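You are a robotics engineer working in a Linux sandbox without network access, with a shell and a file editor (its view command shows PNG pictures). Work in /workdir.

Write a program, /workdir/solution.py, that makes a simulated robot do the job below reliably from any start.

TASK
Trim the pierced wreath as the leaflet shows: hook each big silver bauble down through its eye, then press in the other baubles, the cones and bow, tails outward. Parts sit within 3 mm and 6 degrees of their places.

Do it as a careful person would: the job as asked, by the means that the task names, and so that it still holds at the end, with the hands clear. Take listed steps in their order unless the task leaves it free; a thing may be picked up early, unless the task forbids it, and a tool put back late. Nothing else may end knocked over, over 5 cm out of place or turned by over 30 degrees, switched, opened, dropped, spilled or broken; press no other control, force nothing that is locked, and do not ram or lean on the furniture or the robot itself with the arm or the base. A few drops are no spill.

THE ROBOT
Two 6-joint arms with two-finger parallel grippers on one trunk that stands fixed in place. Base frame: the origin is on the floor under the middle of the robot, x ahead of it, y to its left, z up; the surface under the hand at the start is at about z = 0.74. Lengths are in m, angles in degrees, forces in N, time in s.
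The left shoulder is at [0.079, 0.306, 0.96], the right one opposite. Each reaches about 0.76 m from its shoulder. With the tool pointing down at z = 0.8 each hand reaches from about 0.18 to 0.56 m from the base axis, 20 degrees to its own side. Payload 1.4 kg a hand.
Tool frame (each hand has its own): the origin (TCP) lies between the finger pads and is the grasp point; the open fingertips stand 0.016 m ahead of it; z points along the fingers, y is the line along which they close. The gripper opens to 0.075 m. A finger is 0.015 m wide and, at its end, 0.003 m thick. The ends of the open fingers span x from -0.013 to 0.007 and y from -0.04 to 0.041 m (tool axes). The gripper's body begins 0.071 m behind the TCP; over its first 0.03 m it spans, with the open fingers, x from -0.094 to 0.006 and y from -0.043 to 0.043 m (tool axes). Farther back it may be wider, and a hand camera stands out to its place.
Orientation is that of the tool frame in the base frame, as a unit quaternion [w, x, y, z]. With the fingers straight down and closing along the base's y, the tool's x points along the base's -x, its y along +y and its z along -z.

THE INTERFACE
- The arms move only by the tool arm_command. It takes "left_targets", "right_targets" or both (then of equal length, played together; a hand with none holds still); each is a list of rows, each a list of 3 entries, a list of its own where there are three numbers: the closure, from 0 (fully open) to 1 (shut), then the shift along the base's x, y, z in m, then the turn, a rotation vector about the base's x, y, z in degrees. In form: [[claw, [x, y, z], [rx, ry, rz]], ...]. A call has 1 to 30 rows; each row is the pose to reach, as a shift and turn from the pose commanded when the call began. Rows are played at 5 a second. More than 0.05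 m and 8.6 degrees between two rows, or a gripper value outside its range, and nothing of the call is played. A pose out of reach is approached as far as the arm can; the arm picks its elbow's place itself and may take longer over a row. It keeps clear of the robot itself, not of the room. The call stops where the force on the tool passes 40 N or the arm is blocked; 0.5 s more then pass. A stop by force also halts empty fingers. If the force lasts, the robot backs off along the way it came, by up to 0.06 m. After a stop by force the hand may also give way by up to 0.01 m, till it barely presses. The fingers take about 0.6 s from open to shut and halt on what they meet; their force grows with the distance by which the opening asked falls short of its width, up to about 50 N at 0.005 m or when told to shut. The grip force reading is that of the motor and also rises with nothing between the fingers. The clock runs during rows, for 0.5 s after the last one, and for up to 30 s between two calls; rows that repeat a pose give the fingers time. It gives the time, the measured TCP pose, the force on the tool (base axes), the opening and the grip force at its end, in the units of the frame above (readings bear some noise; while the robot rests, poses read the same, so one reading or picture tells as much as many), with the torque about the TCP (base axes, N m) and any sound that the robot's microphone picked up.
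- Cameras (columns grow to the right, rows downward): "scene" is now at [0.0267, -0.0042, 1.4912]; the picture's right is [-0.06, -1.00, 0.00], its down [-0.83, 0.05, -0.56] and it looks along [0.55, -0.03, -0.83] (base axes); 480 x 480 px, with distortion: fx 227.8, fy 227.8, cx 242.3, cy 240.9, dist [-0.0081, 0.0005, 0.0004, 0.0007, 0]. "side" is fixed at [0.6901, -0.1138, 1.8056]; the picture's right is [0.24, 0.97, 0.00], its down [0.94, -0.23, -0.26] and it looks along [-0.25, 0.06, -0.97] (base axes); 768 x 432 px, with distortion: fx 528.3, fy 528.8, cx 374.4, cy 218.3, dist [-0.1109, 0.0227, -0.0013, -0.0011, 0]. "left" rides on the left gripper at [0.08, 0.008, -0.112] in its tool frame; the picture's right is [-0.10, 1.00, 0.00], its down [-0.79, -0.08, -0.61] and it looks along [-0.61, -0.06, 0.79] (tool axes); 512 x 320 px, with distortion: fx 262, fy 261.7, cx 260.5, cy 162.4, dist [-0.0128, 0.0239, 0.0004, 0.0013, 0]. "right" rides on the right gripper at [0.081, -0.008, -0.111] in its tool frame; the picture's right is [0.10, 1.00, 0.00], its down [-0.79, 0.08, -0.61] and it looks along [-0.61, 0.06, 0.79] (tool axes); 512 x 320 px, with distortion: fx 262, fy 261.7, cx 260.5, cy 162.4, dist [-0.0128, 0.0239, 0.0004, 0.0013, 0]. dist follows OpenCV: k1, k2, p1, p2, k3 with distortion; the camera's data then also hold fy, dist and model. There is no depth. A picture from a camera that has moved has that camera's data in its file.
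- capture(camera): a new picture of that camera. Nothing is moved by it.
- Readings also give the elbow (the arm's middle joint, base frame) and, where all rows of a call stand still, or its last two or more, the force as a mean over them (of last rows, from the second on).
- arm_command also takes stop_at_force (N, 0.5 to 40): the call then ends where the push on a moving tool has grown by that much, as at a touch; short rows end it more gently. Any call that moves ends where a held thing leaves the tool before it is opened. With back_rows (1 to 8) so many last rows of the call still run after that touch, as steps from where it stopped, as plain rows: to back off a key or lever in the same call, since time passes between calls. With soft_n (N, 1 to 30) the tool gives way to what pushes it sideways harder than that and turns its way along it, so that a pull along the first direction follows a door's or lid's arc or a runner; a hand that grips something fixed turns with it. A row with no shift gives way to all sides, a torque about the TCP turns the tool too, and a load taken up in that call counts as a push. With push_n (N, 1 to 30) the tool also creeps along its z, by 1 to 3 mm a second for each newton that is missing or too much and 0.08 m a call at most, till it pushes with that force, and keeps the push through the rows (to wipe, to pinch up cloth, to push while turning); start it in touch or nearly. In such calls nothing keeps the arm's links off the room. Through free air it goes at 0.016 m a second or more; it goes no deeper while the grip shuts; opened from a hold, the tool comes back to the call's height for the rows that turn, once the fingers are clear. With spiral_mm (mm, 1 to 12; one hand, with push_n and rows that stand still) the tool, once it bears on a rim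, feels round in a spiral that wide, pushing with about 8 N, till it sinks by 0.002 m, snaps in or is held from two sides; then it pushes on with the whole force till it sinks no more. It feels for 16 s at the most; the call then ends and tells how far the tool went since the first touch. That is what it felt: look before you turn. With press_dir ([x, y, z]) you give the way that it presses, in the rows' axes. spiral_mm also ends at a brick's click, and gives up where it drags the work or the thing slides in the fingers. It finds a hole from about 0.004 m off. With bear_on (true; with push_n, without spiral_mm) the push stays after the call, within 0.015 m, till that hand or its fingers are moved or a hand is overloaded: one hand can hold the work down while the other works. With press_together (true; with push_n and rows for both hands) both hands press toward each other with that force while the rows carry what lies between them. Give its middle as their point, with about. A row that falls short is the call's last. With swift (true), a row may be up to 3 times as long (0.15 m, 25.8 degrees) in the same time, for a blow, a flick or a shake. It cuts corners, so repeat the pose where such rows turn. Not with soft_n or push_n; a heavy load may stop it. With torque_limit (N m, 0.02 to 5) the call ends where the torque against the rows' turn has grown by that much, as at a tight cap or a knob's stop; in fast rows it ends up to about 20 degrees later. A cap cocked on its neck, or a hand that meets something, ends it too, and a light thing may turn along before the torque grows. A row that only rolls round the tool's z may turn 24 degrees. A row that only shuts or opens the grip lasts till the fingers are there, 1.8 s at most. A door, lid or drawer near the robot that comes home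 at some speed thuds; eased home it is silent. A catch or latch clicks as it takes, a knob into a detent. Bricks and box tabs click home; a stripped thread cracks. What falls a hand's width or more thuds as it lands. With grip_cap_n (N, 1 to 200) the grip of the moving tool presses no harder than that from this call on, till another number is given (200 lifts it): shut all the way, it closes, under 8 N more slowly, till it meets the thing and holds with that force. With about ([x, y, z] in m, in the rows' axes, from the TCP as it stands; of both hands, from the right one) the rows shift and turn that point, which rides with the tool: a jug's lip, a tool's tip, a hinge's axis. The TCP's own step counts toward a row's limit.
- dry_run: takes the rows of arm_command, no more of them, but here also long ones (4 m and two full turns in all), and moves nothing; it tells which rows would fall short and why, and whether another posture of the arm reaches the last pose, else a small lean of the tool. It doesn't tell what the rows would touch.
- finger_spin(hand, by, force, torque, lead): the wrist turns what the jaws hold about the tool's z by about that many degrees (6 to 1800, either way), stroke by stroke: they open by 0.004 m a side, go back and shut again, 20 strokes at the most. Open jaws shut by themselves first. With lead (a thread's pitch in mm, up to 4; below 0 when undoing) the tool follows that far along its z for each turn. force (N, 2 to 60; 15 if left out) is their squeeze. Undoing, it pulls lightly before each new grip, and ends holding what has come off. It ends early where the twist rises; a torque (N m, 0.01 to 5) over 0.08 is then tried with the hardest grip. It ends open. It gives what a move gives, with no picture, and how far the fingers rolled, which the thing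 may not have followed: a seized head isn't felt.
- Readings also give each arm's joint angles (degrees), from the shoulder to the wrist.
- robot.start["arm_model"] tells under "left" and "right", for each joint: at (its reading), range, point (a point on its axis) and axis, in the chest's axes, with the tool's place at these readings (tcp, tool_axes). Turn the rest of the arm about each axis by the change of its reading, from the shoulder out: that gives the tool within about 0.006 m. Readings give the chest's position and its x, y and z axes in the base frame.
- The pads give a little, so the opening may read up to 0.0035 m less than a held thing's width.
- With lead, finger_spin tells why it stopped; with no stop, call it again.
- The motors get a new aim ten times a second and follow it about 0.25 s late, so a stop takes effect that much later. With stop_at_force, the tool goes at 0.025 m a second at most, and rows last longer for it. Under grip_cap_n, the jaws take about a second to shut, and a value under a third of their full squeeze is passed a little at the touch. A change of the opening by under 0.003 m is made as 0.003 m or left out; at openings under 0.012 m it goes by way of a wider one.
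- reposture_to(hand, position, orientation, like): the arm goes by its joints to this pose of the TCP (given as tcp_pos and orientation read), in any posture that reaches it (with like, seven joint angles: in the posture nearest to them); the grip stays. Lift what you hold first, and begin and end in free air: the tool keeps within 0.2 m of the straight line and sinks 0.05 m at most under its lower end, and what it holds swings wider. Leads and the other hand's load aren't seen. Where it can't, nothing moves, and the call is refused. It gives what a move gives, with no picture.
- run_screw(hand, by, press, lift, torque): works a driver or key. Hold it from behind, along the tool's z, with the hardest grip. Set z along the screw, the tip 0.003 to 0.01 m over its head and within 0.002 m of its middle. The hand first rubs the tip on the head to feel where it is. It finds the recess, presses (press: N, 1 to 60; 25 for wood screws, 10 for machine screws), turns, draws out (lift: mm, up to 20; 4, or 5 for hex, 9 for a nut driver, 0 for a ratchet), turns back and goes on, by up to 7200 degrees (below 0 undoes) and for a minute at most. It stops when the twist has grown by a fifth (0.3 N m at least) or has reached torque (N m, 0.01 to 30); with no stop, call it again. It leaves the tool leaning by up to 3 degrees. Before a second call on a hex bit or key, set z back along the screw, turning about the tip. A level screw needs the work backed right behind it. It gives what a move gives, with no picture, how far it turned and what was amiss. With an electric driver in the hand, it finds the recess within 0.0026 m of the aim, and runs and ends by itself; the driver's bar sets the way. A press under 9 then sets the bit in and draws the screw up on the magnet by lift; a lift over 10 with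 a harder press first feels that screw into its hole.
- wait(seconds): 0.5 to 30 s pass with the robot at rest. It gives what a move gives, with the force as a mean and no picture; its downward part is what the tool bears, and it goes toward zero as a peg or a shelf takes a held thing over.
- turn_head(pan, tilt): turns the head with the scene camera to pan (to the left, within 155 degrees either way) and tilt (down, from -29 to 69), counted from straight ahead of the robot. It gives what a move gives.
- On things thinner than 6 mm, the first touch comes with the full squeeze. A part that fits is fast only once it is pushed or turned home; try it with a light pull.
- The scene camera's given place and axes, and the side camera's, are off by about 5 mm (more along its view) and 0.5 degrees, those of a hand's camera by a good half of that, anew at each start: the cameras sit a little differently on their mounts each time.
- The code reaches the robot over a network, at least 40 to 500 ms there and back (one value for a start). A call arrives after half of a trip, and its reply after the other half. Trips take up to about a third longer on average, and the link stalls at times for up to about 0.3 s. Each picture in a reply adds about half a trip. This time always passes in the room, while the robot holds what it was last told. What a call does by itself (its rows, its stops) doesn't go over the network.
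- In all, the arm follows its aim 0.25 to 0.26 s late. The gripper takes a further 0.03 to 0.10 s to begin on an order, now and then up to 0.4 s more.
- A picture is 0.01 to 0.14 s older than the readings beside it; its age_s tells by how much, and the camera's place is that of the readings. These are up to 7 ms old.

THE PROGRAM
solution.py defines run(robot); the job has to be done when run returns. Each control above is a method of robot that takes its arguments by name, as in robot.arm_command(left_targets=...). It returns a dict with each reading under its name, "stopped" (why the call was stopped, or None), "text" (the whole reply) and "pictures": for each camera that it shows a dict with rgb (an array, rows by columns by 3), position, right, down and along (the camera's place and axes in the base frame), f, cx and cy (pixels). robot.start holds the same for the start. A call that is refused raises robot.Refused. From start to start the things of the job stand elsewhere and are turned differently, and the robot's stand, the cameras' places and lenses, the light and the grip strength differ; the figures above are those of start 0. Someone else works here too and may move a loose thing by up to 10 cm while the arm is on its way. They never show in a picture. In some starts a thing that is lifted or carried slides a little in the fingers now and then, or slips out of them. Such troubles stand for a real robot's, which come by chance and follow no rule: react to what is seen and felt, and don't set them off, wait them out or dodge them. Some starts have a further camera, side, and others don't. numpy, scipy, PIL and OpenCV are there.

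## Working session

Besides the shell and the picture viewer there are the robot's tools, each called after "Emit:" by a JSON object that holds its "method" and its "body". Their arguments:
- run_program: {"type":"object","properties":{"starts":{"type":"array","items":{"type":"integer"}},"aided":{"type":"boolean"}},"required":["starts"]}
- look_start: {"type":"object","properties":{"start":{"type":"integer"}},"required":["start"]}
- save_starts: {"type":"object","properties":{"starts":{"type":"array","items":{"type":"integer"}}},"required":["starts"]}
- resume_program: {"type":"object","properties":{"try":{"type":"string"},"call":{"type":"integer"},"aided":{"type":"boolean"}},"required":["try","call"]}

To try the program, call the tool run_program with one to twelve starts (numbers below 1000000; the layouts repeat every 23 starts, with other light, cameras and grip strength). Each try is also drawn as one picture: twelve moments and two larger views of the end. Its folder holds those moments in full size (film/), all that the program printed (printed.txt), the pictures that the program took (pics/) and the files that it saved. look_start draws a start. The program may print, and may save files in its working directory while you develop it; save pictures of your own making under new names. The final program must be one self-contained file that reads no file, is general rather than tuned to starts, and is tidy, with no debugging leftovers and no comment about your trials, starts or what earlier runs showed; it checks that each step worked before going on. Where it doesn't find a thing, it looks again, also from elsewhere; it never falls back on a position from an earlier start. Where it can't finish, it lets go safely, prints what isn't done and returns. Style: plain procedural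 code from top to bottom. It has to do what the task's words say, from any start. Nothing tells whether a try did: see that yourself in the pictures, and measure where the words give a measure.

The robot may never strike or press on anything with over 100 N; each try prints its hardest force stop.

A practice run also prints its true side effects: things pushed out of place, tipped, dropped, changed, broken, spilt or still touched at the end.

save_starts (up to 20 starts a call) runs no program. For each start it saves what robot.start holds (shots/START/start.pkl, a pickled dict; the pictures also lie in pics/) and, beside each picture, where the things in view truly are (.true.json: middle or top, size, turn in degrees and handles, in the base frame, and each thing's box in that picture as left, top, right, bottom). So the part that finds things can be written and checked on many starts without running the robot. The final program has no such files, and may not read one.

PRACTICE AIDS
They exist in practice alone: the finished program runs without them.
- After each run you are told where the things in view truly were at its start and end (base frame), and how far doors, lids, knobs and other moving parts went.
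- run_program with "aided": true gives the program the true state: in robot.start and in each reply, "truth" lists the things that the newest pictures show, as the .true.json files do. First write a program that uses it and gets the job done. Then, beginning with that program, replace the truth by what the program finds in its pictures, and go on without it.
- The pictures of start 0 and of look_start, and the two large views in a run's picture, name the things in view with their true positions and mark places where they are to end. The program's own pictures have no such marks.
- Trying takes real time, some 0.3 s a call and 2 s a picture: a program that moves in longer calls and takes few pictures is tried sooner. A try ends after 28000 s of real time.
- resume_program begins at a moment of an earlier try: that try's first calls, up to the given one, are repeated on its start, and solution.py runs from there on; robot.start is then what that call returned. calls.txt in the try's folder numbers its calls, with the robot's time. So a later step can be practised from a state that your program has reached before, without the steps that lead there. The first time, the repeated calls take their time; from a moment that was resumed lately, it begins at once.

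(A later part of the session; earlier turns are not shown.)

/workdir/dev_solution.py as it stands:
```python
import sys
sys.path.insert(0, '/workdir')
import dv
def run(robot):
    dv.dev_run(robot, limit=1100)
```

```bash
cd /workdir; cp dev_solution.py solution.py; cat src/g_hands.py src/i_carry.py
```

```text
# ---------------------------------------------------------------- fine moves

# Joints stick and then slip, the elbow by several millimetres, so near the work it is kept still.
JOINT_SETS = np.array(list(itertools.product((False, True), repeat=6)))[1:]
SLIP = np.array([0.06, 0.15, 0.4, 0.14, 0.17, 0.12])
SHOULDER, ELBOW = np.eye(6)[1], np.eye(6)[2]
PINCH = np.array([0, 0, 0.01])


def way_up(T):
    """Straight up from a pose, or slanting forward where the trunk hangs over it."""
    return unit(UP + np.multiply.outer(between(T[..., 0, 3], 0.23, 0.19), [0.7, 0, 0]))


def way_out(T):
    """The steepest direction in which the open fingers at the tool pose T can leave what lies between them."""
    return unit(way_up(T) - T[..., :3, 1] * (T[..., :3, 1] * way_up(T)).sum(-1, keepdims=True))


def creep(arm, waypoints):
    """Pass through close joint waypoints. Moving joints are led by their friction, which is learnt on the spot;
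    the aims of the others are put in the middle of it, so that they do not slip."""
    goal = waypoints[-1]
    moving = np.abs(goal - arm.q) > 0.03 * DEG
    way = (np.sign(goal - arm.q) * moving).astype(int)
    goal, joints = goal + 0.8 * (way - arm.lean) * moving * UNLOADED * BACKLASH, np.arange(6)
    lead = friction_lag(arm, goal, way * [1.1, 1.15, 1, 1, 0.9, 0.9]) + arm.leads[way, joints]
    aims = [arm.aim]
    for q in [*waypoints[:-1], goal]:
        aims += ramp(arm, aims[-1], np.where(moving, q, arm.q) + lead, 0.4)
    play(arm, aims[1:] + aims[-1:] * 3)
    arm.way = way
    arm.leads[way, joints] += np.clip(0.8 * (goal - arm.q), -0.3 * DEG, 0.5 * DEG) * moving


def miss_at(arm, goal, point):
    """The step from the tool to the pose goal, taken at a point that is given in the tool frame."""
    return difference(goal @ pose(point), tool_of(arm) @ pose(point))


def leverage(arm, q, point):
    """How a point of the tool moves and turns with each joint."""
    return jacobian(arm, q, carry(true_tool(arm, q), point[None])[0])


def steer(arm, goal, point, across=0.6 * MM, along=2 * MM):
    """Bring a point of the tool finely to a pose, moving only the joints that are worth it.
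    It may miss by so much across and along the arc on which the shoulder moves it."""
    arc = unit(leverage(arm, arm.q, point)[:3, 1])
    weights = np.eye(6) * 2 / DEG
    weights[:3, :3] = 2 * (np.eye(3) / across + np.outer(arc, arc) * (1 / along - 1 / across))
    for _ in range(10):
        miss = weights @ miss_at(arm, goal, point)
        if norm(miss[:3]) < 2 and norm(miss[3:]) < 3.5:
            return True
        A = weights @ leverage(arm, arm.q, point) * DEG
        parts = A * JOINT_SETS[:, None, :]
        steps = np.linalg.solve(np.swapaxes(parts, 1, 2) @ parts + 2 * np.eye(6), (miss @ parts)[..., None])[..., 0]
        costs = ((steps @ A.T - miss) ** 2).sum(1) + 2 * (steps ** 2).sum(1) + JOINT_SETS @ (SLIP ** 2 * (A ** 2).sum(0))
        creep(arm, [arm.q + steps[costs.argmin()] * DEG])
    return False


def elbow_still(arm, q, goal, point):
    """Joint angles near q, with the same elbow, that put a point of the tool where the pose goal has it."""
    weights = np.repeat([1 / (0.3 * MM), 1 / DEG], 3)
    for _ in range(4):
        miss = difference(goal @ pose(point), true_tool(arm, q, arm.lean) @ pose(point)) * weights
        q = q + np.linalg.lstsq(leverage(arm, q, point) * weights[:, None] * (1 - ELBOW), miss, rcond=None)[0]
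    return q, norm(miss)


def glide(arm, goal, point=PINCH, step=0.005):
    """Move a point of the tool on a straight line to a pose nearby, with the elbow still if that will do."""
    start = tool_of(arm) @ pose(point)
    change = difference(goal @ pose(point), start)
    count = int(max(norm(change[:3]) / step, norm(change[3:]) * 0.1 / step)) + 1
    poses = nudged(start, np.linspace(0, 1, count + 1)[:, None] * change) @ pose(-point)
    if elbow_still(arm, arm.q, goal, point)[1] < 1.6:
        line = np.array([elbow_still(arm, arm.q, T, point)[0] for T in poses])
    else:
        line = joints_for(arm, poses, arm.lean)
    if joint_room(line).min() < -DEG:
        raise Trouble(f"the {arm.name} arm cannot go straight on")
    creep(arm, line[1:] - line[0] + arm.q)


def short_of(arm, goal, point, shift):
    """The pose, off the pose goal by a shift, from which the tool gets there with the elbow still."""
    q, turned = elbow_still(arm, joints_for(arm, goal, arm.lean), shifted(goal, shift), point)
    return true_tool(arm, q, arm.lean) if turned < 4 and joint_room(q) > 0 else shifted(goal, shift)


def on_arc(arm, goal, point, rise):
    """The pose, higher than the pose goal by rise, from which the shoulder alone lowers the tool there."""
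    q = joints_for(arm, goal, arm.lean)
    return true_tool(arm, q + SHOULDER * rise / leverage(arm, q, point)[2, 1], arm.lean)


def sink(arm, goal, point):
    """Lower the tool by the shoulder alone, gently, to the height of the pose goal; gives how far it stays above."""
    for _ in range(3):
        above = -miss_at(arm, goal, point)[2]
        if above > 0.4 * MM:
            creep(arm, [arm.q - SHOULDER * above / leverage(arm, arm.q, point)[2, 1]])
    return -miss_at(arm, goal, point)[2]


def bear(arm, force, point):
    """Press with a force at a point of the tool, by aiming as far beyond as the soft joints need."""
    give = leverage(arm, arm.q, point)[:3].T @ force / STIFFNESS
    arm.way, arm.leads = np.zeros(6), np.minimum(np.abs(arm.leads), 0.3 * DEG) * np.sign(arm.leads)
    aim = np.clip(arm.q + give + friction_lag(arm, arm.q, np.clip(give / DEG, -1, 1)), *LIMITS)
    aims = ramp(arm, arm.aim, aim, 0.3)
    play(arm, aims + aims[-1:] * 3)


def relax(arm):
    """Take all force off the tool."""
    bear(arm, np.zeros(3), np.zeros(3))


# ---------------------------------------------------------------- taking and putting

FIRM_GRIP, LIGHT_GRIP = 35, 8
GIVE = {"hook": 2 * MM}
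TURNS_IN_HAND = (0, 9, -9, 18, -18, 30, -30, 44, -44)


def approach(part, leg, gap):
    """Bring the open hand over a part and see from there just where it is; gives the correction to the wreath's frame."""
    arm, goal = leg.arm, part.pose @ leg.grip
    hover = joints_for(arm, shifted(goal, APPROACH * way_out(goal)))
    make_way(arm, hover)
    set_fingers(arm, gap)
    travel(arm, hover)
    view = look(arm)
    correction = register(view) if is_on_wreath(part.pose) else np.eye(4)
    fit = fit_part(part, [view], part.pose, spring([1.2 * MM, 1.2 * MM, 0.4 * MM], 0.7 * DEG), (6, 4, 3, 2))
    print("  before the grip", difference(fit.pose, part.pose) * np.repeat([1e3, 1 / DEG], 3), fit.met, fit.expected)  #D
    if fit.met.sum() < 0.35 * fit.expected.sum():
        raise Trouble(f"the {part.kind} part has moved")
    part.pose = settled(part.shape, fit.pose)
    return correction


def reach_in(arm, goal, way, low):
    """Bring the hand into a pose from the given way; where that is low, down till the fingertips touch."""
    ready = short_of(arm, goal, PINCH, 0.022 * way)
    glide(arm, ready, PINCH, 0.008)
    steer(arm, ready, PINCH, 1.5 * MM, 5 * MM)
    near = on_arc(arm, goal, PINCH, 2.5 * MM) if low else goal
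    glide(arm, near)
    steer(arm, near, PINCH, MM, 2 * MM)
    if low:
        sink(arm, goal, PINCH)
        bear(arm, -2.5 * UP, PINCH)
        relax(arm)
    dev_show(arm, "at grip %s" % (miss_at(arm, goal, PINCH) * np.repeat([1e3, 1 / DEG], 3)))  #D


def is_low(part, leg):
    """Whether the fingertips come down on what the part lies on."""
    return placed(part.pose @ leg.grip, hand_spheres(leg.width))[:, 2].min() - support(part.pose[None, :3, 3])[0][0] < 2 * MM


def is_askew(leg):
    return norm(difference(leg.grip, leg.squared)[3:]) > 3 * DEG


def back_off(arm, width, way):
    """Open the fingers a little beyond a width and draw them back along a way."""
    relax(arm)
    set_fingers(arm, max(arm.gap + 0.002, width) + 2 * RELEASE)
    start = tool_of(arm)
    glide(arm, short_of(arm, start, PINCH, 0.022 * way))
    glide(arm, shifted(start, APPROACH * way), PINCH, 0.008)


def close_on(part, leg, T, way, low):
    """Bring the fingers around a part at the pose T and shut them on it."""
    arm = leg.arm
    reach_in(arm, T @ leg.grip, way, low)
    off = difference(inverse(tool_of(arm)) @ T, inverse(leg.grip))
    set_fingers(arm, 0, grip_cap_n=LIGHT_GRIP if is_askew(leg) else FIRM_GRIP)
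    dev_show(arm, "closed on %.1f" % (leg.width * 1e3))  #D
    if not leg.width - GIVE.get(part.kind, 0.005) < arm.gap < leg.width + 0.003 + 0.002 * is_askew(leg):
        back_off(arm, leg.width + PLAY, way)
        raise Trouble(f"the {part.kind} part was not gripped as planned")
    part.holder, part.width, part.gap = arm, leg.width, arm.gap
    part.in_hand = nudged(inverse(leg.grip), off * [1, 0, not low, 0, 1, 0])


def take(part, leg):
    """Grip a part as planned; gives the correction from the arm's frame to the wreath's."""
    correction = approach(part, leg, leg.width + 2 * PLAY)
    T = inverse(correction) @ part.pose
    close_on(part, leg, T, way_out(T @ leg.grip), is_low(part, leg))
    return correction


def rake(part):
    """Push or draw a lying part with the fingertips to where it is easier to grip."""
    leg = plan_stroke(part)
    approach(part, leg, leg.width)
    start, low, way = part.pose @ leg.grip, is_low(part, leg), unit(leg.shift)
    reach_in(leg.arm, start, way_out(start), low)
    for share in (0.34, 0.67, 1):
        glide(leg.arm, shifted(start, share * (leg.shift + 4 * MM * way) - low * MM * UP), PINCH, 0.004)
    part.pose, end = shifted(part.pose, leg.shift), tool_of(leg.arm)
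    dev_show(leg.arm, "raked")  #D
    glide(leg.arm, shifted(end, 0.01 * way_up(end) - 0.003 * way))
    glide(leg.arm, shifted(end, APPROACH * way_up(end)), PINCH, 0.008)


def has_slipped(part):
    """Whether the fingers have closed further on a held part: it may then hang in them any way, or be gone."""
    return abs(part.holder.gap - part.gap) > 0.001 + 0.05 * part.gap


def check_grip(part):
    if has_slipped(part):
        raise Trouble(f"the {part.kind} part has slipped in the fingers")


def set_upright(part):
    """Right a gripped part that leans in a hole: if it were pulled so, it would jam and take the hole along."""
    arm = part.holder
    pivot = carry(part.in_hand, part.shape.marks[:1] + 0.01 * UP)[0]
    lean = np.cross((tool_of(arm) @ part.in_hand)[:3, 2], UP)
    if norm(lean) > 1.5 * DEG:
        goal = nudged(tool_of(arm) @ pose(pivot), np.r_[MM * UP, lean]) @ pose(-pivot)
        glide(arm, goal, pivot)
        steer(arm, goal, pivot, MM, 3 * MM)


def lift(part, leg):
    """Lift a gripped part; if it slips, or the wreath comes along with it, put it back."""
    arm, standing = part.holder, part.kind != "silver" and part.pose[2, 2] > np.cos(15 * DEG)
    start, tip = tool_of(arm), carry(part.in_hand, part.shape.marks[:1])[0] if standing else PINCH
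    try:
        if standing:
            set_upright(part)
        upright = tool_of(arm)
        if standing and (depth := depth_of(part, part.pose)):
            glide(arm, shifted(upright, (depth + 0.004) * UP), tip, 0.003)
            register(look(arm))
        glide(arm, shifted(upright, 0.04 * way_up(upright)), tip, 0.004 if standing else 0.007)
        if is_askew(leg):
            set_fingers(arm, 0, grip_cap_n=FIRM_GRIP)
            part.gap, part.in_hand = max(arm.gap, part.width - 0.002), inverse(leg.squared)
        check_grip(part)
    except Trouble:
        glide(arm, shifted(start, 0.002 * UP), tip)
        let_go(part)
        raise
    part.presses, part.snapped = 0, False


def clear_of_hand(arm, eyes, points):
    """Whether the line of sight from each eye through each point passes the arm's gripper with a margin."""
    frame = inverse(tool_of(arm))
    eyes, points = carry(frame, eyes)[:, None], carry(frame, points)
    clear = np.ones((len(eyes), len(points)), bool)
    for piece in gripper_pieces(arm.gap) + BODY_PIECES:
        faces = np.unique(ConvexHull(piece).equations.round(5), axis=0)
        slope = (points - eyes) @ faces[:, :3].T + 1e-12
        meets = (2.5 * MM - faces[:, 3] - eyes @ faces[:, :3].T) / slope
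        clear &= np.where(slope < 0, meets, 0).max(-1) > np.where(slope > 0, meets, np.inf).min(-1)
    return clear


def plain_behind(eyes, points):
    """Whether each point shows against something else than the small balls along the wreath's rims."""
    sight = points - eyes[:, None]
    ground = points + sight * (WREATH_TOP - 0.003 - points[:, 2:]) / sight[..., 2:]
    aside = np.abs(norm(ground[..., :2] - world.wreath[:2, 3]) - HOLE_CIRCLE)
    return (aside < 0.023) | (aside > 0.06)


def watch(part, fit):
    """A picture of a held part's stem, leg or eye from the other hand, across the way in which its fit is doubtful."""
    holder, arm = part.holder, other_arm(part.holder)
    marks = carry(tool_of(holder) @ part.in_hand, np.linspace(part.shape.marks[0], part.shape.root, 6))
    q, cameras = standpoints(arm, marks[2], 0.14, 0.42, 72 * DEG)
    eyes, earlier = cameras[:, :3, 3], unit(np.array([view.pose[:3, 3] for view in part.views]) - marks[2])
    sights, doubtful = unit(eyes - marks[2]), np.r_[np.linalg.eigh(tip_doubt(part, fit))[1][:, 1], 0]
    across = np.cross(doubtful, unit(marks[0] - marks[-1])) if part.kind != "silver" else UP
    shown = clear_of_hand(holder, eyes, marks) * (0.7 + 0.3 * plain_behind(eyes, marks))
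    merit = (5 * np.abs(sights @ across) + 4 * np.minimum(norm(sights[:, None] - earlier).min(1), 0.5)
             - norm(eyes - marks[2]) / 0.07)
    best = safe_ones(arm, q, merit + 10 * shown.mean(1), 80)
    body = part.shape.spheres[part.shape.spheres[:, 3] > 0.01]
    covers = np.vstack([placed(tool_of(holder) @ part.in_hand, body)] + part_spheres())
    shown = [(shown[i] * in_sight(eyes[i], marks, covers)).mean() for i in best]
    return look_from_best(arm, q[best], merit[best] + 10 * np.array(shown))


def fit_in_hand(part, views, tool, angles):
    """The best fit of a held part, which may have slid in the fingers or turned about the line between them."""
    R, free = np.kron(np.eye(2), tool[:3, :3]), 8 * DEG if part.kind in ("red", "gold") or part.width < 0.005 else 2 * DEG
    stiffness = R @ spring([1.5 * MM, 0.4 * MM * views[0].slack, 1.5 * MM], [free, 5 * DEG, free]) @ R.T
    fits, merits = [], []
    for angle in angles:
        turned = pose(PINCH) @ turn(1, angle * DEG) @ pose(-PINCH)
        fits.append(fit := fit_part(part, views, tool @ turned @ part.in_hand, stiffness))
        merits.append(merit_of(part.shape, fit) - abs(angle) / 5)
        if is_certain(part, fit) and angle == 0:
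            break
    return fits[np.argmax(merits)]


def tip_doubt(part, fit):
    """The covariance of where a fit has the part's tip, as seen from above."""
    lever = np.c_[np.eye(3), np.cross(np.eye(3), fit.pose[:3, :3] @ part.shape.marks[0]).T][:2]
    return lever @ fit.covariance @ lever.T


def is_certain(part, fit):
    """Whether a fit has clearly met the part's stem, leg or eye, from sides enough to tell where its tip is."""
    telling = part.shape.importance == 1
    shares = [edges.met[telling[edges.pieces]].sum() / (telling[edges.pieces].sum() + 3) for edges in fit.matches]
    return sum(share > 0.5 for share in shares) >= 2 and np.linalg.eigvalsh(tip_doubt(part, fit))[1] < (1.1 * MM) ** 2


def accept_in_hand(part, fit, tool):
    """Go by a fit of a held part from now on; if that is poor, the part counts as slipped."""
    if share_met(fit) < 0.3:
        part.gap = OPENING
        raise Trouble(f"the {part.kind} part is not seen in the fingers")
    part.in_hand = inverse(tool) @ fit.pose


def measure_in_hand(part):
    """See from both hands how a part sits in the fingers; gives the correction from the arm's frame to the wreath's."""
    arm = part.holder
    part.views = [look(arm)]
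    correction = register(part.views[0])
    tool = correction @ tool_of(arm)
    fit = fit_in_hand(part, part.views, tool, [0])
    for _ in range(3):
        try:
            part.views.append(view := watch(part, fit))
        except Trouble as trouble:
            print(trouble)
            continue
        register(view)
        fit = fit_in_hand(part, part.views, tool, TURNS_IN_HAND)
        print("  in hand", difference(inverse(tool) @ fit.pose, part.in_hand) * np.repeat([1e3, 1 / DEG], 3), fit.met, fit.expected, np.array([e.met[part.shape.importance[e.pieces] == 1].sum() for e in fit.matches]), "doubt", np.linalg.eigvalsh(tip_doubt(part, fit)) ** .5 * 1e3, dev_truth(part))  #D
        if is_certain(part, fit):
            break
    dev_mark("hand", part, fit.pose, tool)  #D
    if not world.wreath_sure and not any(view.registered for view in part.views):
        raise WreathLost("the wreath is not made out")
    accept_in_hand(part, fit, tool)
    return correction


def depth_of(part, rest):
    """How far a part at rest reaches into the wreath."""
    spheres = placed(rest, part.shape.spheres)
    return max(WREATH_TOP - (spheres[:, 2] - spheres[:, 3]).min(), 0) * is_on_wreath(rest)


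def spun_to_suit(part, rest):
    """A resting pose of a round part, spun about its axis so that the hand turns least."""
    if part.kind in ROUND:
        R = rest[:3, :3].T @ (tool_of(part.holder) @ part.in_hand)[:3, :3]
        return rest @ turn(2, np.arctan2(R[1, 0] - R[0, 1], R[0, 0] + R[1, 1]))
    return rest


def lower(part, rest, correction):
    """Bring a held part down to its rest; tells whether it went in."""
    arm, depth = part.holder, depth_of(part, rest)
    goal = inverse(correction) @ rest @ inverse(part.in_hand)
    tip = carry(part.in_hand, part.shape.marks[:1] * (part.kind != "silver"))[0]
    loose = part.kind == "silver" or not depth
    mouth = goal if loose else shifted(goal, (depth - MM) * UP)
    if joint_room(joints_for(arm, shifted(goal, np.multiply.outer([-0.003, depth + 0.012], UP)))).min() < 0:
        raise Trouble(f"the {arm.name} arm does not reach down")
    above = on_arc(arm, mouth, tip, 4.5 * MM)
    ready = short_of(arm, above, tip, 0.008 * UP)
    glide(arm, ready, tip)
    steer(arm, ready, tip, 1.5 * MM, 4 * MM)
    glide(arm, above, tip)
    steer(arm, above, tip)
    dev_show(arm, "above %s" % (miss_at(arm, above, tip) * np.repeat([1e3, 1 / DEG], 3)))  #D
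    stays = sink(arm, shifted(mouth, -3 * MM * UP * (not loose)), tip)
    dev_show(arm, "sunk %s stays %.1f" % (miss_at(arm, mouth, tip) * np.repeat([1e3, 1 / DEG], 3), stays * 1e3))  #D
    if loose:
        bear(arm, -3 * UP * (depth > 0), tip)
        dev_show(arm, "bears %s" % (miss_at(arm, goal, tip) * np.repeat([1e3, 1 / DEG], 3)))  #D
        return -miss_at(arm, goal, tip)[2] < 3 * MM
    for force in (2, 4, 7):
        if stays < 1.5 * MM:
            glide(arm, shifted(tool_of(arm), miss_at(arm, goal, tip)[2] * UP), tip, 0.003)
        bear(arm, -force * UP, tip)
        dev_show(arm, "bears %.1f %s" % (force, miss_at(arm, goal, tip) * np.repeat([1e3, 1 / DEG], 3)))  #D
        stays = -miss_at(arm, mouth, tip)[2] + 3 * MM
        if norm(miss_at(arm, goal, tip)[:2]) > 6 * MM:
            return False
        if -miss_at(arm, goal, tip)[2] < 0.45 * depth:
            return True
    return False


def press(part, arm, point):
    """Press down harder and harder till something snaps home."""
    for force in (8, 14, 20, 26, 32):
        if "snap" not in world.heard and not part.snapped:
            bear(arm, -force * UP, point)
            dev_show(arm, "press %d" % force)  #D
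    relax(arm)
    part.presses += 1


def has_snapped(part, place):
    """Whether a part was heard to snap home; it then counts as placed, unless it is to be turned a certain way."""
    part.snapped |= "snap" in world.heard
    if part.snapped and part.kind != "bow":
        part.place = place
    return part.snapped


def let_go(part):
    arm = part.holder
    part.pose, part.holder = tool_of(arm) @ part.in_hand, None
    back_off(arm, part.width, way_out(tool_of(arm)))


def hand_over(part, taker):
    """Pass a held part to the other hand, which takes it as planned."""
    giver, arm, width = part.holder, taker.arm, part.width
    meeting = plan_meeting(part, taker)
    make_way(giver, meeting)
    travel(giver, meeting)
    check_grip(part)
    tool = tool_of(giver)
    set_fingers(arm, taker.width + 2 * PLAY)
    travel(arm, joints_for(arm, tool @ part.in_hand @ taker.grip @ pose(-STANDOFF * UP)))
    part.views = [look(giver), look(arm)]
    part.views[1].slack = 4
    fit = fit_in_hand(part, part.views, tool, TURNS_IN_HAND)
    print("  to pass", difference(inverse(tool) @ fit.pose, part.in_hand) * np.repeat([1e3, 1 / DEG], 3), fit.met, fit.expected, np.array(fit.slips).ravel(), dev_truth(part))  #D
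    dev_mark("pass", part, fit.pose, tool)  #D
    accept_in_hand(part, fit, tool)
    if room_between((part.in_hand @ taker.grip)[None], np.array([width]), np.array([taker.width]))[0] < MM:
        raise Trouble(f"the {part.kind} part has moved in the fingers")
    part.views[1].slack = 0.3
    T = fit_part(part, part.views[1:], fit.pose, spring(1.5 * MM, 0.3 * DEG), (6, 4, 3, 2)).pose
    close_on(part, taker, T, -(T @ taker.grip)[:3, 2], False)
    back_off(giver, width, -tool[:3, 2])


def check_eye(hook, place):
    """Make sure in the pictures of a held hook that the eye of the bauble in a place still lies over the hole."""
    fit = fit_part(part_at(place), hook.views, goals(place)[0], spring(MM, [3 * DEG, 3 * DEG, 10 * DEG]))
    off = carry(fit.pose, SHAPES["silver"].marks)[0] - carry(goals(place)[0], SHAPES["silver"].marks)[0]
    print("  eye", off * 1e3, fit.met, fit.expected)  #D
    if fit.expected[1:].sum() > 30 and (fit.met[1:].sum() < 0.2 * fit.expected[1:].sum() or norm(off) > 4 * MM):
        if not part_at(place).doubted:
            part_at(place).doubted, part_at(place).place = True, None
            set_down(hook)
            raise Trouble("the silver bauble's eye is not over the hole")


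def put(part, leg, place):
    """Carry a held part to its next rest on the way to a place, and leave it there."""
    arm = part.holder
    for _ in range(4):
        if leg.taker:
            return hand_over(part, leg.taker)
        depth = depth_of(part, leg.rest)
        hover = joints_for(arm, shifted(leg.rest, (depth + 0.016) * UP) @ inverse(part.in_hand))
        make_way(arm, hover)
        travel(arm, hover)
        check_grip(part)
        correction = measure_in_hand(part) if depth else np.eye(4)
        leg.rest = spun_to_suit(part, leg.rest)
        if norm(difference(inverse(correction) @ leg.rest, tool_of(arm) @ part.in_hand)[3:]) < 5 * DEG:
            break
        leg = plan(part, goals(place)) or leg
    else:
        raise Trouble(f"the {part.kind} part keeps turning in the fingers")
    if leg.home and part.kind == "hook":
        check_eye(part, place - 3)
    world.heard = ""
    if not lower(part, shifted(leg.rest, leg.lift * UP), correction):
        relax(arm)
        glide(arm, shifted(tool_of(arm), 0.016 * UP))
        raise Trouble(f"the {part.kind} part does not go in")
    if leg.home and not leg.lift and part.kind != "silver":
        press(part, arm, carry(part.in_hand, part.shape.marks[:1])[0])
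    home = leg.home and has_snapped(part, place)
    print("  left at", difference(correction @ tool_of(arm) @ part.in_hand, leg.rest) * np.repeat([1e3, 1 / DEG], 3))  #D
    let_go(part)
    part.pose, part.failures = shifted(leg.rest, leg.lift * UP * (leg.home and not home)), 0


def turn_home(part, leg, place, correction):
    """Turn a gripped part that already stands in its place till it is as it should be, and press it home."""
    arm, pivot = part.holder, carry(part.in_hand, part.shape.marks[:1] * [1, 1, 0.5] * (part.kind != "silver"))[0]
    goal = inverse(correction) @ spun_to_suit(part, leg.rest) @ inverse(part.in_hand)
    level = shifted(goal, (MM - miss_at(arm, goal, pivot)[2]) * UP)
    world.heard = ""
    glide(arm, level, pivot)
    steer(arm, level, pivot, MM, 3 * MM)
    dev_show(arm, "turned %s" % (miss_at(arm, goal, pivot) * np.repeat([1e3, 1 / DEG], 3)))  #D
    bear(arm, -3 * UP, pivot)
    if part.kind != "silver":
        press(part, arm, pivot)
        has_snapped(part, place)
    let_go(part)
    part.pose = leg.rest


def set_down(part):
    """Leave a held part on a free spot of the table, however it is held."""
    arm, count = part.holder, 3000
    T = turn(2, any_angles(count)) @ tool_of(arm)
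    T[:, :2, 3] = world.wreath[:2, 3] + random.uniform([-0.2, -0.4], [0.15, 0.3], (count, 2))
    spheres = placed(T, np.vstack([hand_spheres(arm.gap + 0.008), load_spheres(arm)]))
    drop = (spheres[..., 2] - spheres[..., 3]).min(1) - TABLE - 0.003
    T[:, 2, 3], spheres[..., 2] = T[:, 2, 3] - drop, spheres[..., 2] - drop[:, None]
    heights, within = support((T @ part.in_hand)[:, :3, 3])
    hover = joints_for(arm, shifted(T, APPROACH * UP))
    merit = np.minimum(room_of(spheres, part, 0.02), within / 3) - (heights > TABLE)
    q = joints_for(arm, T)
    best = np.argmax(np.minimum(merit, link_room(arm, q, part)) - (strain(q) + strain(hover) + joint_distance(arm.q, np.nan_to_num(q)) / 4) / 100)
    make_way(arm, hover[best])
    travel(arm, hover[best])
    glide(arm, T[best])
    let_go(part)
    part.pose[2, 3] = min(part.pose[2, 3], TABLE + part.shape.core + 0.005)


def poke(part, place):
    """Press a part that stands in its place home with the fingertips."""
    rest = nearest_goal(part, place)
    leg = plan_poke(part, rest)
    arm, correction = leg.arm, approach(part, leg, leg.width)
    T = inverse(correction) @ part.pose
    point = carry(inverse(leg.grip), np.array([POKES[part.kind][0]]) * MM)[0]
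    goal = pose(carry(T @ leg.grip, point[None])[0], (rest @ leg.grip)[:3, :3]) @ pose(-point)
    near = on_arc(arm, goal, point, 3.5 * MM)
    ready = short_of(arm, near, point, 0.012 * UP)
    glide(arm, ready, point, 0.008)
    steer(arm, ready, point, 1.5 * MM, 4 * MM)
    glide(arm, near, point)
    steer(arm, near, point, MM, 2 * MM)
    world.heard = ""
    dev_show(arm, "poke from %s" % (miss_at(arm, goal, point) * np.repeat([1e3, 1 / DEG], 3)))  #D
    sink(arm, goal, point)
    bear(arm, -3 * UP, point)
    press(part, arm, point)
    if has_snapped(part, place):
        part.pose = rest
    glide(arm, shifted(tool_of(arm), 0.015 * UP))
    glide(arm, shifted(goal, APPROACH * UP), PINCH, 0.008)
```

```bash
cd /workdir; cat src/j_job.py src/f_find.py
```

```text
# ---------------------------------------------------------------- the job

def set_up():
    """Calibrate the arms and find everything on the table."""
    start_arms()
    for attempts_left in range(3, -1, -1):
        try:
            for arm in world.arms.values():
                park(arm)
            find_leaflet(glance_at_wreath())
            calibrate()
            break
        except Trouble as trouble:
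            print(trouble)
            if not attempts_left:
                raise
    search_table(world.arms.values())


def stands_in(part, place):
    """Whether a part stands in the hole of a place, at whatever depth."""
    mouth = carry(world.wreath, polar(HOLE_CIRCLE, PLACES[place][1] * DEG)[None])
    if part.kind == "silver":
        return norm(part.pose[:3, 3] - goals(place)[0, :3, 3]) < 4 * MM
    along = carry(inverse(part.pose), mouth)[0] - part.shape.marks[0]
    return part.pose[2, 2] > np.cos(25 * DEG) and norm(along[:2]) < 4 * MM and along[2] > MM


def off_seat(part, place):
    """How far a part is from its place sideways and in height, whichever way it is turned."""
    local = carry(inverse(world.wreath), part.pose[None, :3, 3])[0] - polar(HOLE_CIRCLE, PLACES[place][1] * DEG)
    return np.abs([norm(local[:2]), local[2]] - np.array(SEATS[part.kind])[::2] * MM)


def is_fast(part, place):
    """Whether a part has been pressed or hooked into a place, so that the wreath would come along with it."""
    fixed = part_at(place + 3) if part.kind == "silver" else part.presses or part.snapped
    return bool(fixed) and off_seat(part, place).max() < 4 * MM


def is_home(part, place):
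    off = difference(part.pose, nearest_goal(part, place))
    if part.kind == "silver":
        return norm(off[:3]) < 3 * MM and norm(off[3:]) < (5 if is_fast(part, place) else 3) * DEG
    seated = is_fast(part, place) and (part.snapped or off_seat(part, place)[1] < 2 * MM)
    return seated and (part.kind != "bow" or abs(off[5]) < 3.5 * DEG)


def is_lying(part):
    """Whether a part lies loose on the table or a board, not in a hole."""
    spheres = placed(part.pose, part.shape.spheres)
    return not is_on_wreath(part.pose) and (spheres[:, 2] - spheres[:, 3]).min() > support(part.pose[None, :3, 3])[0][0] - 3 * MM


def free_parts(place):
    """The parts that may go to a place: of its kind and not in another place of that kind."""
    kind = PLACES[place][0]
    others = [other for other, (host, _) in enumerate(PLACES) if host == kind != "silver" and other != place]
    return [part for part in world.parts if part.kind == kind and part.place is None
            and (part.holder or not any(stands_in(part, other) for other in others))]


def choose_part(place):
    """The part to go on with for a place: the one in hand, else the nearest that has not given trouble."""
    kind, goal = PLACES[place][0], goals(place)[0]
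    if missing(kind) and not any(part.holder or part.failures < 5 for part in free_parts(place)):
        world.steps[place] += 3
        search_table(world.arms.values())
    if not free_parts(place):
        raise Trouble(f"no {kind} part is to be found")
    return min(free_parts(place), key=lambda part: (part.holder is None, not stands_in(part, place), part.failures // 5,
                                                    part is not world.current, norm(part.pose[:3, 3] - goal[:3, 3])))


def find_way(part, place):
    """The next leg toward a place, or None; the grips are drawn by chance, so a second search may find one."""
    return plan(part, goals(place)) or plan(part, goals(place))


def go_on_with_held(part, place):
    if leg := not has_slipped(part) and find_way(part, place):
        put(part, leg, place)
    else:
        set_down(part)


def advance(place):
    """Take the next step toward filling a place."""
    part = world.current = choose_part(place)
    if part.holder:
        return go_on_with_held(part, place)
    if not examine(part):
        forget(part)
        adopt_parts(part.views, 2)
        raise Trouble(f"the {part.kind} part is not where it was")
    off, fast = difference(part.pose, nearest_goal(part, place)), is_fast(part, place)
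    print("  off", off * np.repeat([1e3, 1 / DEG], 3), stands_in(part, place), fast)  #D
    dev_mark("seen", part, part.pose)  #D
    if is_home(part, place):
        part.place = place
        return
    pressable = part.kind != "silver" and (fast or stands_in(part, place) and part.presses < 2)
    if pressable and abs(off[5]) < 3.5 * DEG:
        return poke(part, place)
    check_neighbours(part)
    leg = find_way(part, place)
    if is_lying(part) and part.strokes < 3 and (leg is None or part.failures > 2 + part.strokes):
        part.strokes += 1
        return rake(part)
    turnable = leg and leg.home and stands_in(part, place) and norm(off[3:]) < 40 * DEG and (fast or part.presses < 2)
    if leg is None or fast and not turnable:
        raise Trouble(f"there is no way to bring the {part.kind} part to its place")
    correction = take(part, leg)
    if turnable:
        return turn_home(part, leg, place, correction)
    lift(part, leg)
    put(part, leg, place)


def fill(place, patience):
    """Work on a place till its part is home or so many steps have been spent on it."""
    while not part_at(place) and world.steps[place] < patience and (PLACES[place][0] != "hook" or part_at(place - 3)):
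        print("STEP place", place, "n", world.robot.n, "t %.0f" % world.robot.clock)  #D
        world.steps[place] += 1
        try:
            try:
                advance(place)
                world.wreath_sure = False
            except WreathLost as trouble:
                print(trouble)
                find_wreath_again()
        except Trouble as trouble:
            print(trouble)
            if world.current:
                world.current.failures += 1
        dev_checkpoint()  #D
    free_hands()
    for part in world.parts:
        part.views = []


def free_hands():
    """Set down whatever is held, or let it go where it is if there is no way to a free spot."""
    for part in world.parts:
        for way in (set_down, set_down, set_down, let_go):
            try:
                if part.holder:
                    way(part)
            except Trouble as trouble:
                print(trouble)


def inspect():
    """Look over the wreath; a part that does not show as it should has to be looked at closely."""
    views = []
    for arm in [*world.arms.values()] * 2:
        views.append(look_at_wreath(arm, 0.24, 0.34))
        register(views[-1])
    for part in world.parts:
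        if part.place is not None:
            home = nearest_goal(part, part.place)
            fit = fit_part(part, views, home, spring(1.5 * MM, 3 * DEG), (4, 3, 2, 2))
            off = difference(fit.pose, home)
            print("  inspect", part.place, part.kind, off * np.repeat([1e3, 1 / DEG], 3), fit.met, fit.expected)  #D
            if fit.met.sum() < 0.35 * fit.expected.sum() or norm(off[:3]) > 3 * MM or norm(off[3:]) > 5 * DEG:
                part.place = None


def trim(count, patiences=(12, 20)):
    """Fill the first so many places in their order, and go over those again that are left."""
    for patience in patiences:
        for place in range(count):
            fill(place, patience)


def do_job():
    for count in (3, 6, len(PLACES)):
        trim(count)
    try:
        inspect()
    except WreathLost:
        find_wreath_again()
        inspect()
    trim(len(PLACES), [24])


def run(robot):
    world.robot = robot
    try:
        set_up()
        do_job()
    except Trouble as trouble:
        print(trouble)
    finish()


def finish():
    """Get the hands clear and tell what is left undone."""
    free_hands()
    for arm in world.arms.values():
        try:
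            park(arm)
        except Trouble as trouble:
            print(trouble)
    for place, (kind, angle) in enumerate(PLACES):
        if not part_at(place):
            print(f"Not done: the {kind} part at {angle:.0f} degrees on the wreath.")


# ---------------------------------------------------------------- finding the parts

def blob_rays(shape, view):
    """Rays through the spots in a picture that look most like the shape."""
    likeness = cue(view, shape.materials[0])
    size = shape.core * view.focal[0] / (view.pose[2, 3] - TABLE) * 0.45
    blobs = cv2.GaussianBlur(likeness, (0, 0), size) - 0.8 * cv2.GaussianBlur(likeness, (0, 0), 2 * size)
    peaks = np.argwhere((blobs == cv2.dilate(blobs, np.ones((9, 9)))) & (blobs > 0.06))
    peaks = peaks[np.argsort(-blobs[tuple(peaks.T)])[:8]]
    return rays(view, peaks[:, ::-1]) if len(peaks) else np.zeros((0, 3))


def likely_centres(shape, views):
    """Distinct points over the table at which the views agree on a blob like the shape, and their votes."""
    heights, centres = TABLE + shape.core / 2 + np.arange(0, 0.065, 0.004), []
    for view in views:
        sight = blob_rays(shape, view)
        sight = sight[sight[:, 2] < -0.3]
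        centres += list((view.pose[:3, 3] + sight * (heights[:, None, None] - view.pose[2, 3]) / sight[:, 2:]).reshape(-1, 3))
    centres = np.array(centres).reshape(-1, 3)
    centres = centres[(np.abs(centres - world.wreath[:3, 3]) < [0.36, 0.58, 1]).all(1)]
    above = np.minimum(distance_to_room(centres, [], 0.1), centres[:, 2] - TABLE)
    centres = centres[(above > shape.core / 3 - 0.004) & (above < 0.04)]
    merit, chosen = votes(shape, views, centres), []
    for i in np.argsort(-merit):
        if merit[i] > 0.08 and (norm(centres[chosen, :2] - centres[i, :2]) > shape.core + 0.012).all():
            chosen.append(i)
    return centres[chosen], merit[chosen]


def best_views(views, centre, count=4):
    """The nearest views that show a point."""
    views = [view for view in views if seen(view, centre[None])[0]
             and unhidden(view.pose[:3, 3], centre[None] + 0.01 * UP)[0]]
    return sorted(views, key=lambda view: norm(view.pose[:3, 3] - centre))[:count]


def new_part(kind, T):
    return Record(kind=kind, shape=SHAPES[kind], pose=T, holder=None, in_hand=None, views=[], place=None, presses=0,
                  snapped=False, doubted=False, failures=0, strokes=0)


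def part_at(place):
    return next((part for part in world.parts if part.place == place), None)


def share_met(fit):
    """How much of a part's outline was found where the fit has it."""
    return fit.met.sum() / (fit.expected.sum() + 20)


def missing(kind):
    return sum(place == kind for place, _ in PLACES) - sum(part.kind == kind for part in world.parts)


def is_new(part):
    return all(norm(part.pose[:3, 3] - other.pose[:3, 3]) > 0.4 * (part.shape.core + other.shape.core) + 0.008
               for other in world.parts if other is not part and not other.holder)


def find_parts(views):
    """Add the missing parts that the views show clearly; gives those that they only hint at, likeliest first."""
    doubtful = []
    for kind in ("red", "gold", "bow", "silver", "cone", "hook"):
        found = []
        for centre, vote in zip(*likely_centres(SHAPES[kind], views)) if missing(kind) else ():
            part = new_part(kind, pose(centre))
            if len(found) < missing(kind) + 4 and is_new(part) and (near := best_views(views, centre)):
                fit = search_part(part, near, centre)
                part.pose = fit.pose
                found.append((share_met(fit) + vote / 2, part))
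        for merit, part in sorted(found, key=lambda pair: -pair[0]):
            print("  candidate", kind, part.pose[:3, 3] * 1e3, "%.2f" % merit, missing(kind), is_new(part))  #D
            if missing(kind) and is_new(part):
                (world.parts if merit > CLEAR.get(kind, 0.9) else doubtful).append(part)
    return doubtful


CLEAR = {"silver": 1.02, "hook": 0.85}


def look_closely(part):
    """A picture of a part from near by and from a side from which it has not been seen yet."""
    centre, shape, choices = part.pose[:3, 3], part.shape, []
    marks = carry(part.pose, np.vstack([shape.marks * 0.9, [0, 0, 0]])) + 0.004 * UP
    own, others = placed(part.pose, shape.spheres[shape.spheres[:, 3] > 0.01]), part_spheres(part)
    for arm in world.arms.values():
        q, cameras = standpoints(arm, centre, 0.12 + 3 * shape.core, 0.4, 55 * DEG)
        eyes = cameras[:, :3, 3]
        merit = -norm(eyes - centre) / 0.05 - 1.5 * is_parked(arm)
        if part.views:
            earlier = unit(np.array([view.pose[:3, 3] for view in part.views]) - centre)
            merit += 4 * np.minimum(norm(unit(eyes - centre)[:, None] - earlier).min(1), 0.6)
        best = safe_ones(arm, q, merit, 60)
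        shown = [(unhidden(eye, marks, others) & in_sight(eye, marks, own)).mean() for eye in eyes[best]]
        if len(best):
            choices.append((arm, q[best], merit[best] + 4 * np.array(shown)))
    for arm, q, merit in sorted(choices, key=lambda choice: -choice[2].max()):
        try:
            make_way(arm, q[merit.argmax()])
            part.views = part.views[-3:] + [look_from_best(arm, q, merit)]
        except Trouble as trouble:
            print(trouble)
            continue
        if is_on_wreath(part.pose):
            register(part.views[-1])
        return
    raise Trouble(f"the {part.kind} part cannot be looked at")


def settled(shape, T):
    """A fitted pose laid exactly on the table or a board, where it nearly is so."""
    if shape.kind == "hook" and abs(T[2, 1]) > np.cos(12 * DEG):
        T = nudged(T, np.r_[0, 0, 0, np.cross(T[:3, 1] * np.sign(T[2, 1]), UP)])
    spheres = placed(T, shape.spheres)
    gap = (spheres[:, 2] - spheres[:, 3]).min() - support(T[None, :3, 3])[0][0]
    return shifted(T, -gap * UP) if abs(gap) < 2.5 * MM else T


def examine(part):
    """Look at a part till its pose is certain; tells whether it is there at all."""
    part.views = []
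    look_closely(part)
    for count in range(2, 6):
        look_closely(part)
        fit = search_part(part, part.views, part.pose[:3, 3])
        telling = fit.met[part.shape.importance == 1].sum()
        print("  examine", part.kind, fit.pose[:3, 3] * 1e3, "z", fit.pose[:3, 2], fit.met, fit.expected, dev_truth(part))  #D
        if share_met(fit) < 0.45:
            if count > 2:
                dev_mark("lost", part, fit.pose)  #D
                return False
            continue
        part.pose = settled(part.shape, fit.pose)
        if part.kind in ("red", "gold") and telling < 12 and fit.pose[2, 3] > BOARD_TOP + 0.015 and count > 2:
            part.pose = pose(fit.pose[:3, 3])
            break
        if part.kind == "cone" and share_met(fit) > 0.55 and fit.pose[2, 2] > 0.95 and not fit.expected[1]:
            break
        if share_met(fit) > 0.6 and telling >= 20 and telling > 0.5 * fit.expected[part.shape.importance == 1].sum():
            break
    return share_met(fit) >= 0.45


def check_neighbours(part):
    """Make sure in the close pictures of a part that the loose parts around it are still where they were."""
    for other in list(world.parts):
        if other is not part and other.place is None and not other.holder and norm(other.pose[:3, 3] - part.pose[:3, 3]) < 0.15:
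            fit = fit_part(other, part.views, other.pose, spring(0.002, 0.05), (5, 3, 2))
            if len(fit.matches) > 1 and share_met(fit) > 0.6:
                other.pose = fit.pose
            elif fit.expected.sum() > 100 and share_met(fit) < 0.25:
                print("  neighbour gone", other.kind, other.pose[:3, 3], fit.met, fit.expected)  #D
                forget(other)
    find_parts(part.views)


def adopt_parts(views, most):
    """Add the missing parts that the views show, with a close look at some of those that they only hint at."""
    for part in find_parts(views)[:most]:
        if missing(part.kind) and is_new(part) and examine(part) and is_new(part):
            world.parts.append(part)


def forget(part):
    world.parts = [other for other in world.parts if other is not part]


def search_table(arms):
    """Survey the table on the given arms' sides, find the boards and then all parts that are missing."""
    views = []
    for arm in world.arms.values():
        park(arm)
    overview = look()
    for arm in arms:
        own = survey(arm)
        find_board(arm.name, [overview] + own)
        views += own
        park(arm)
    world.floor = TABLE
    adopt_parts(views, 12)
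```

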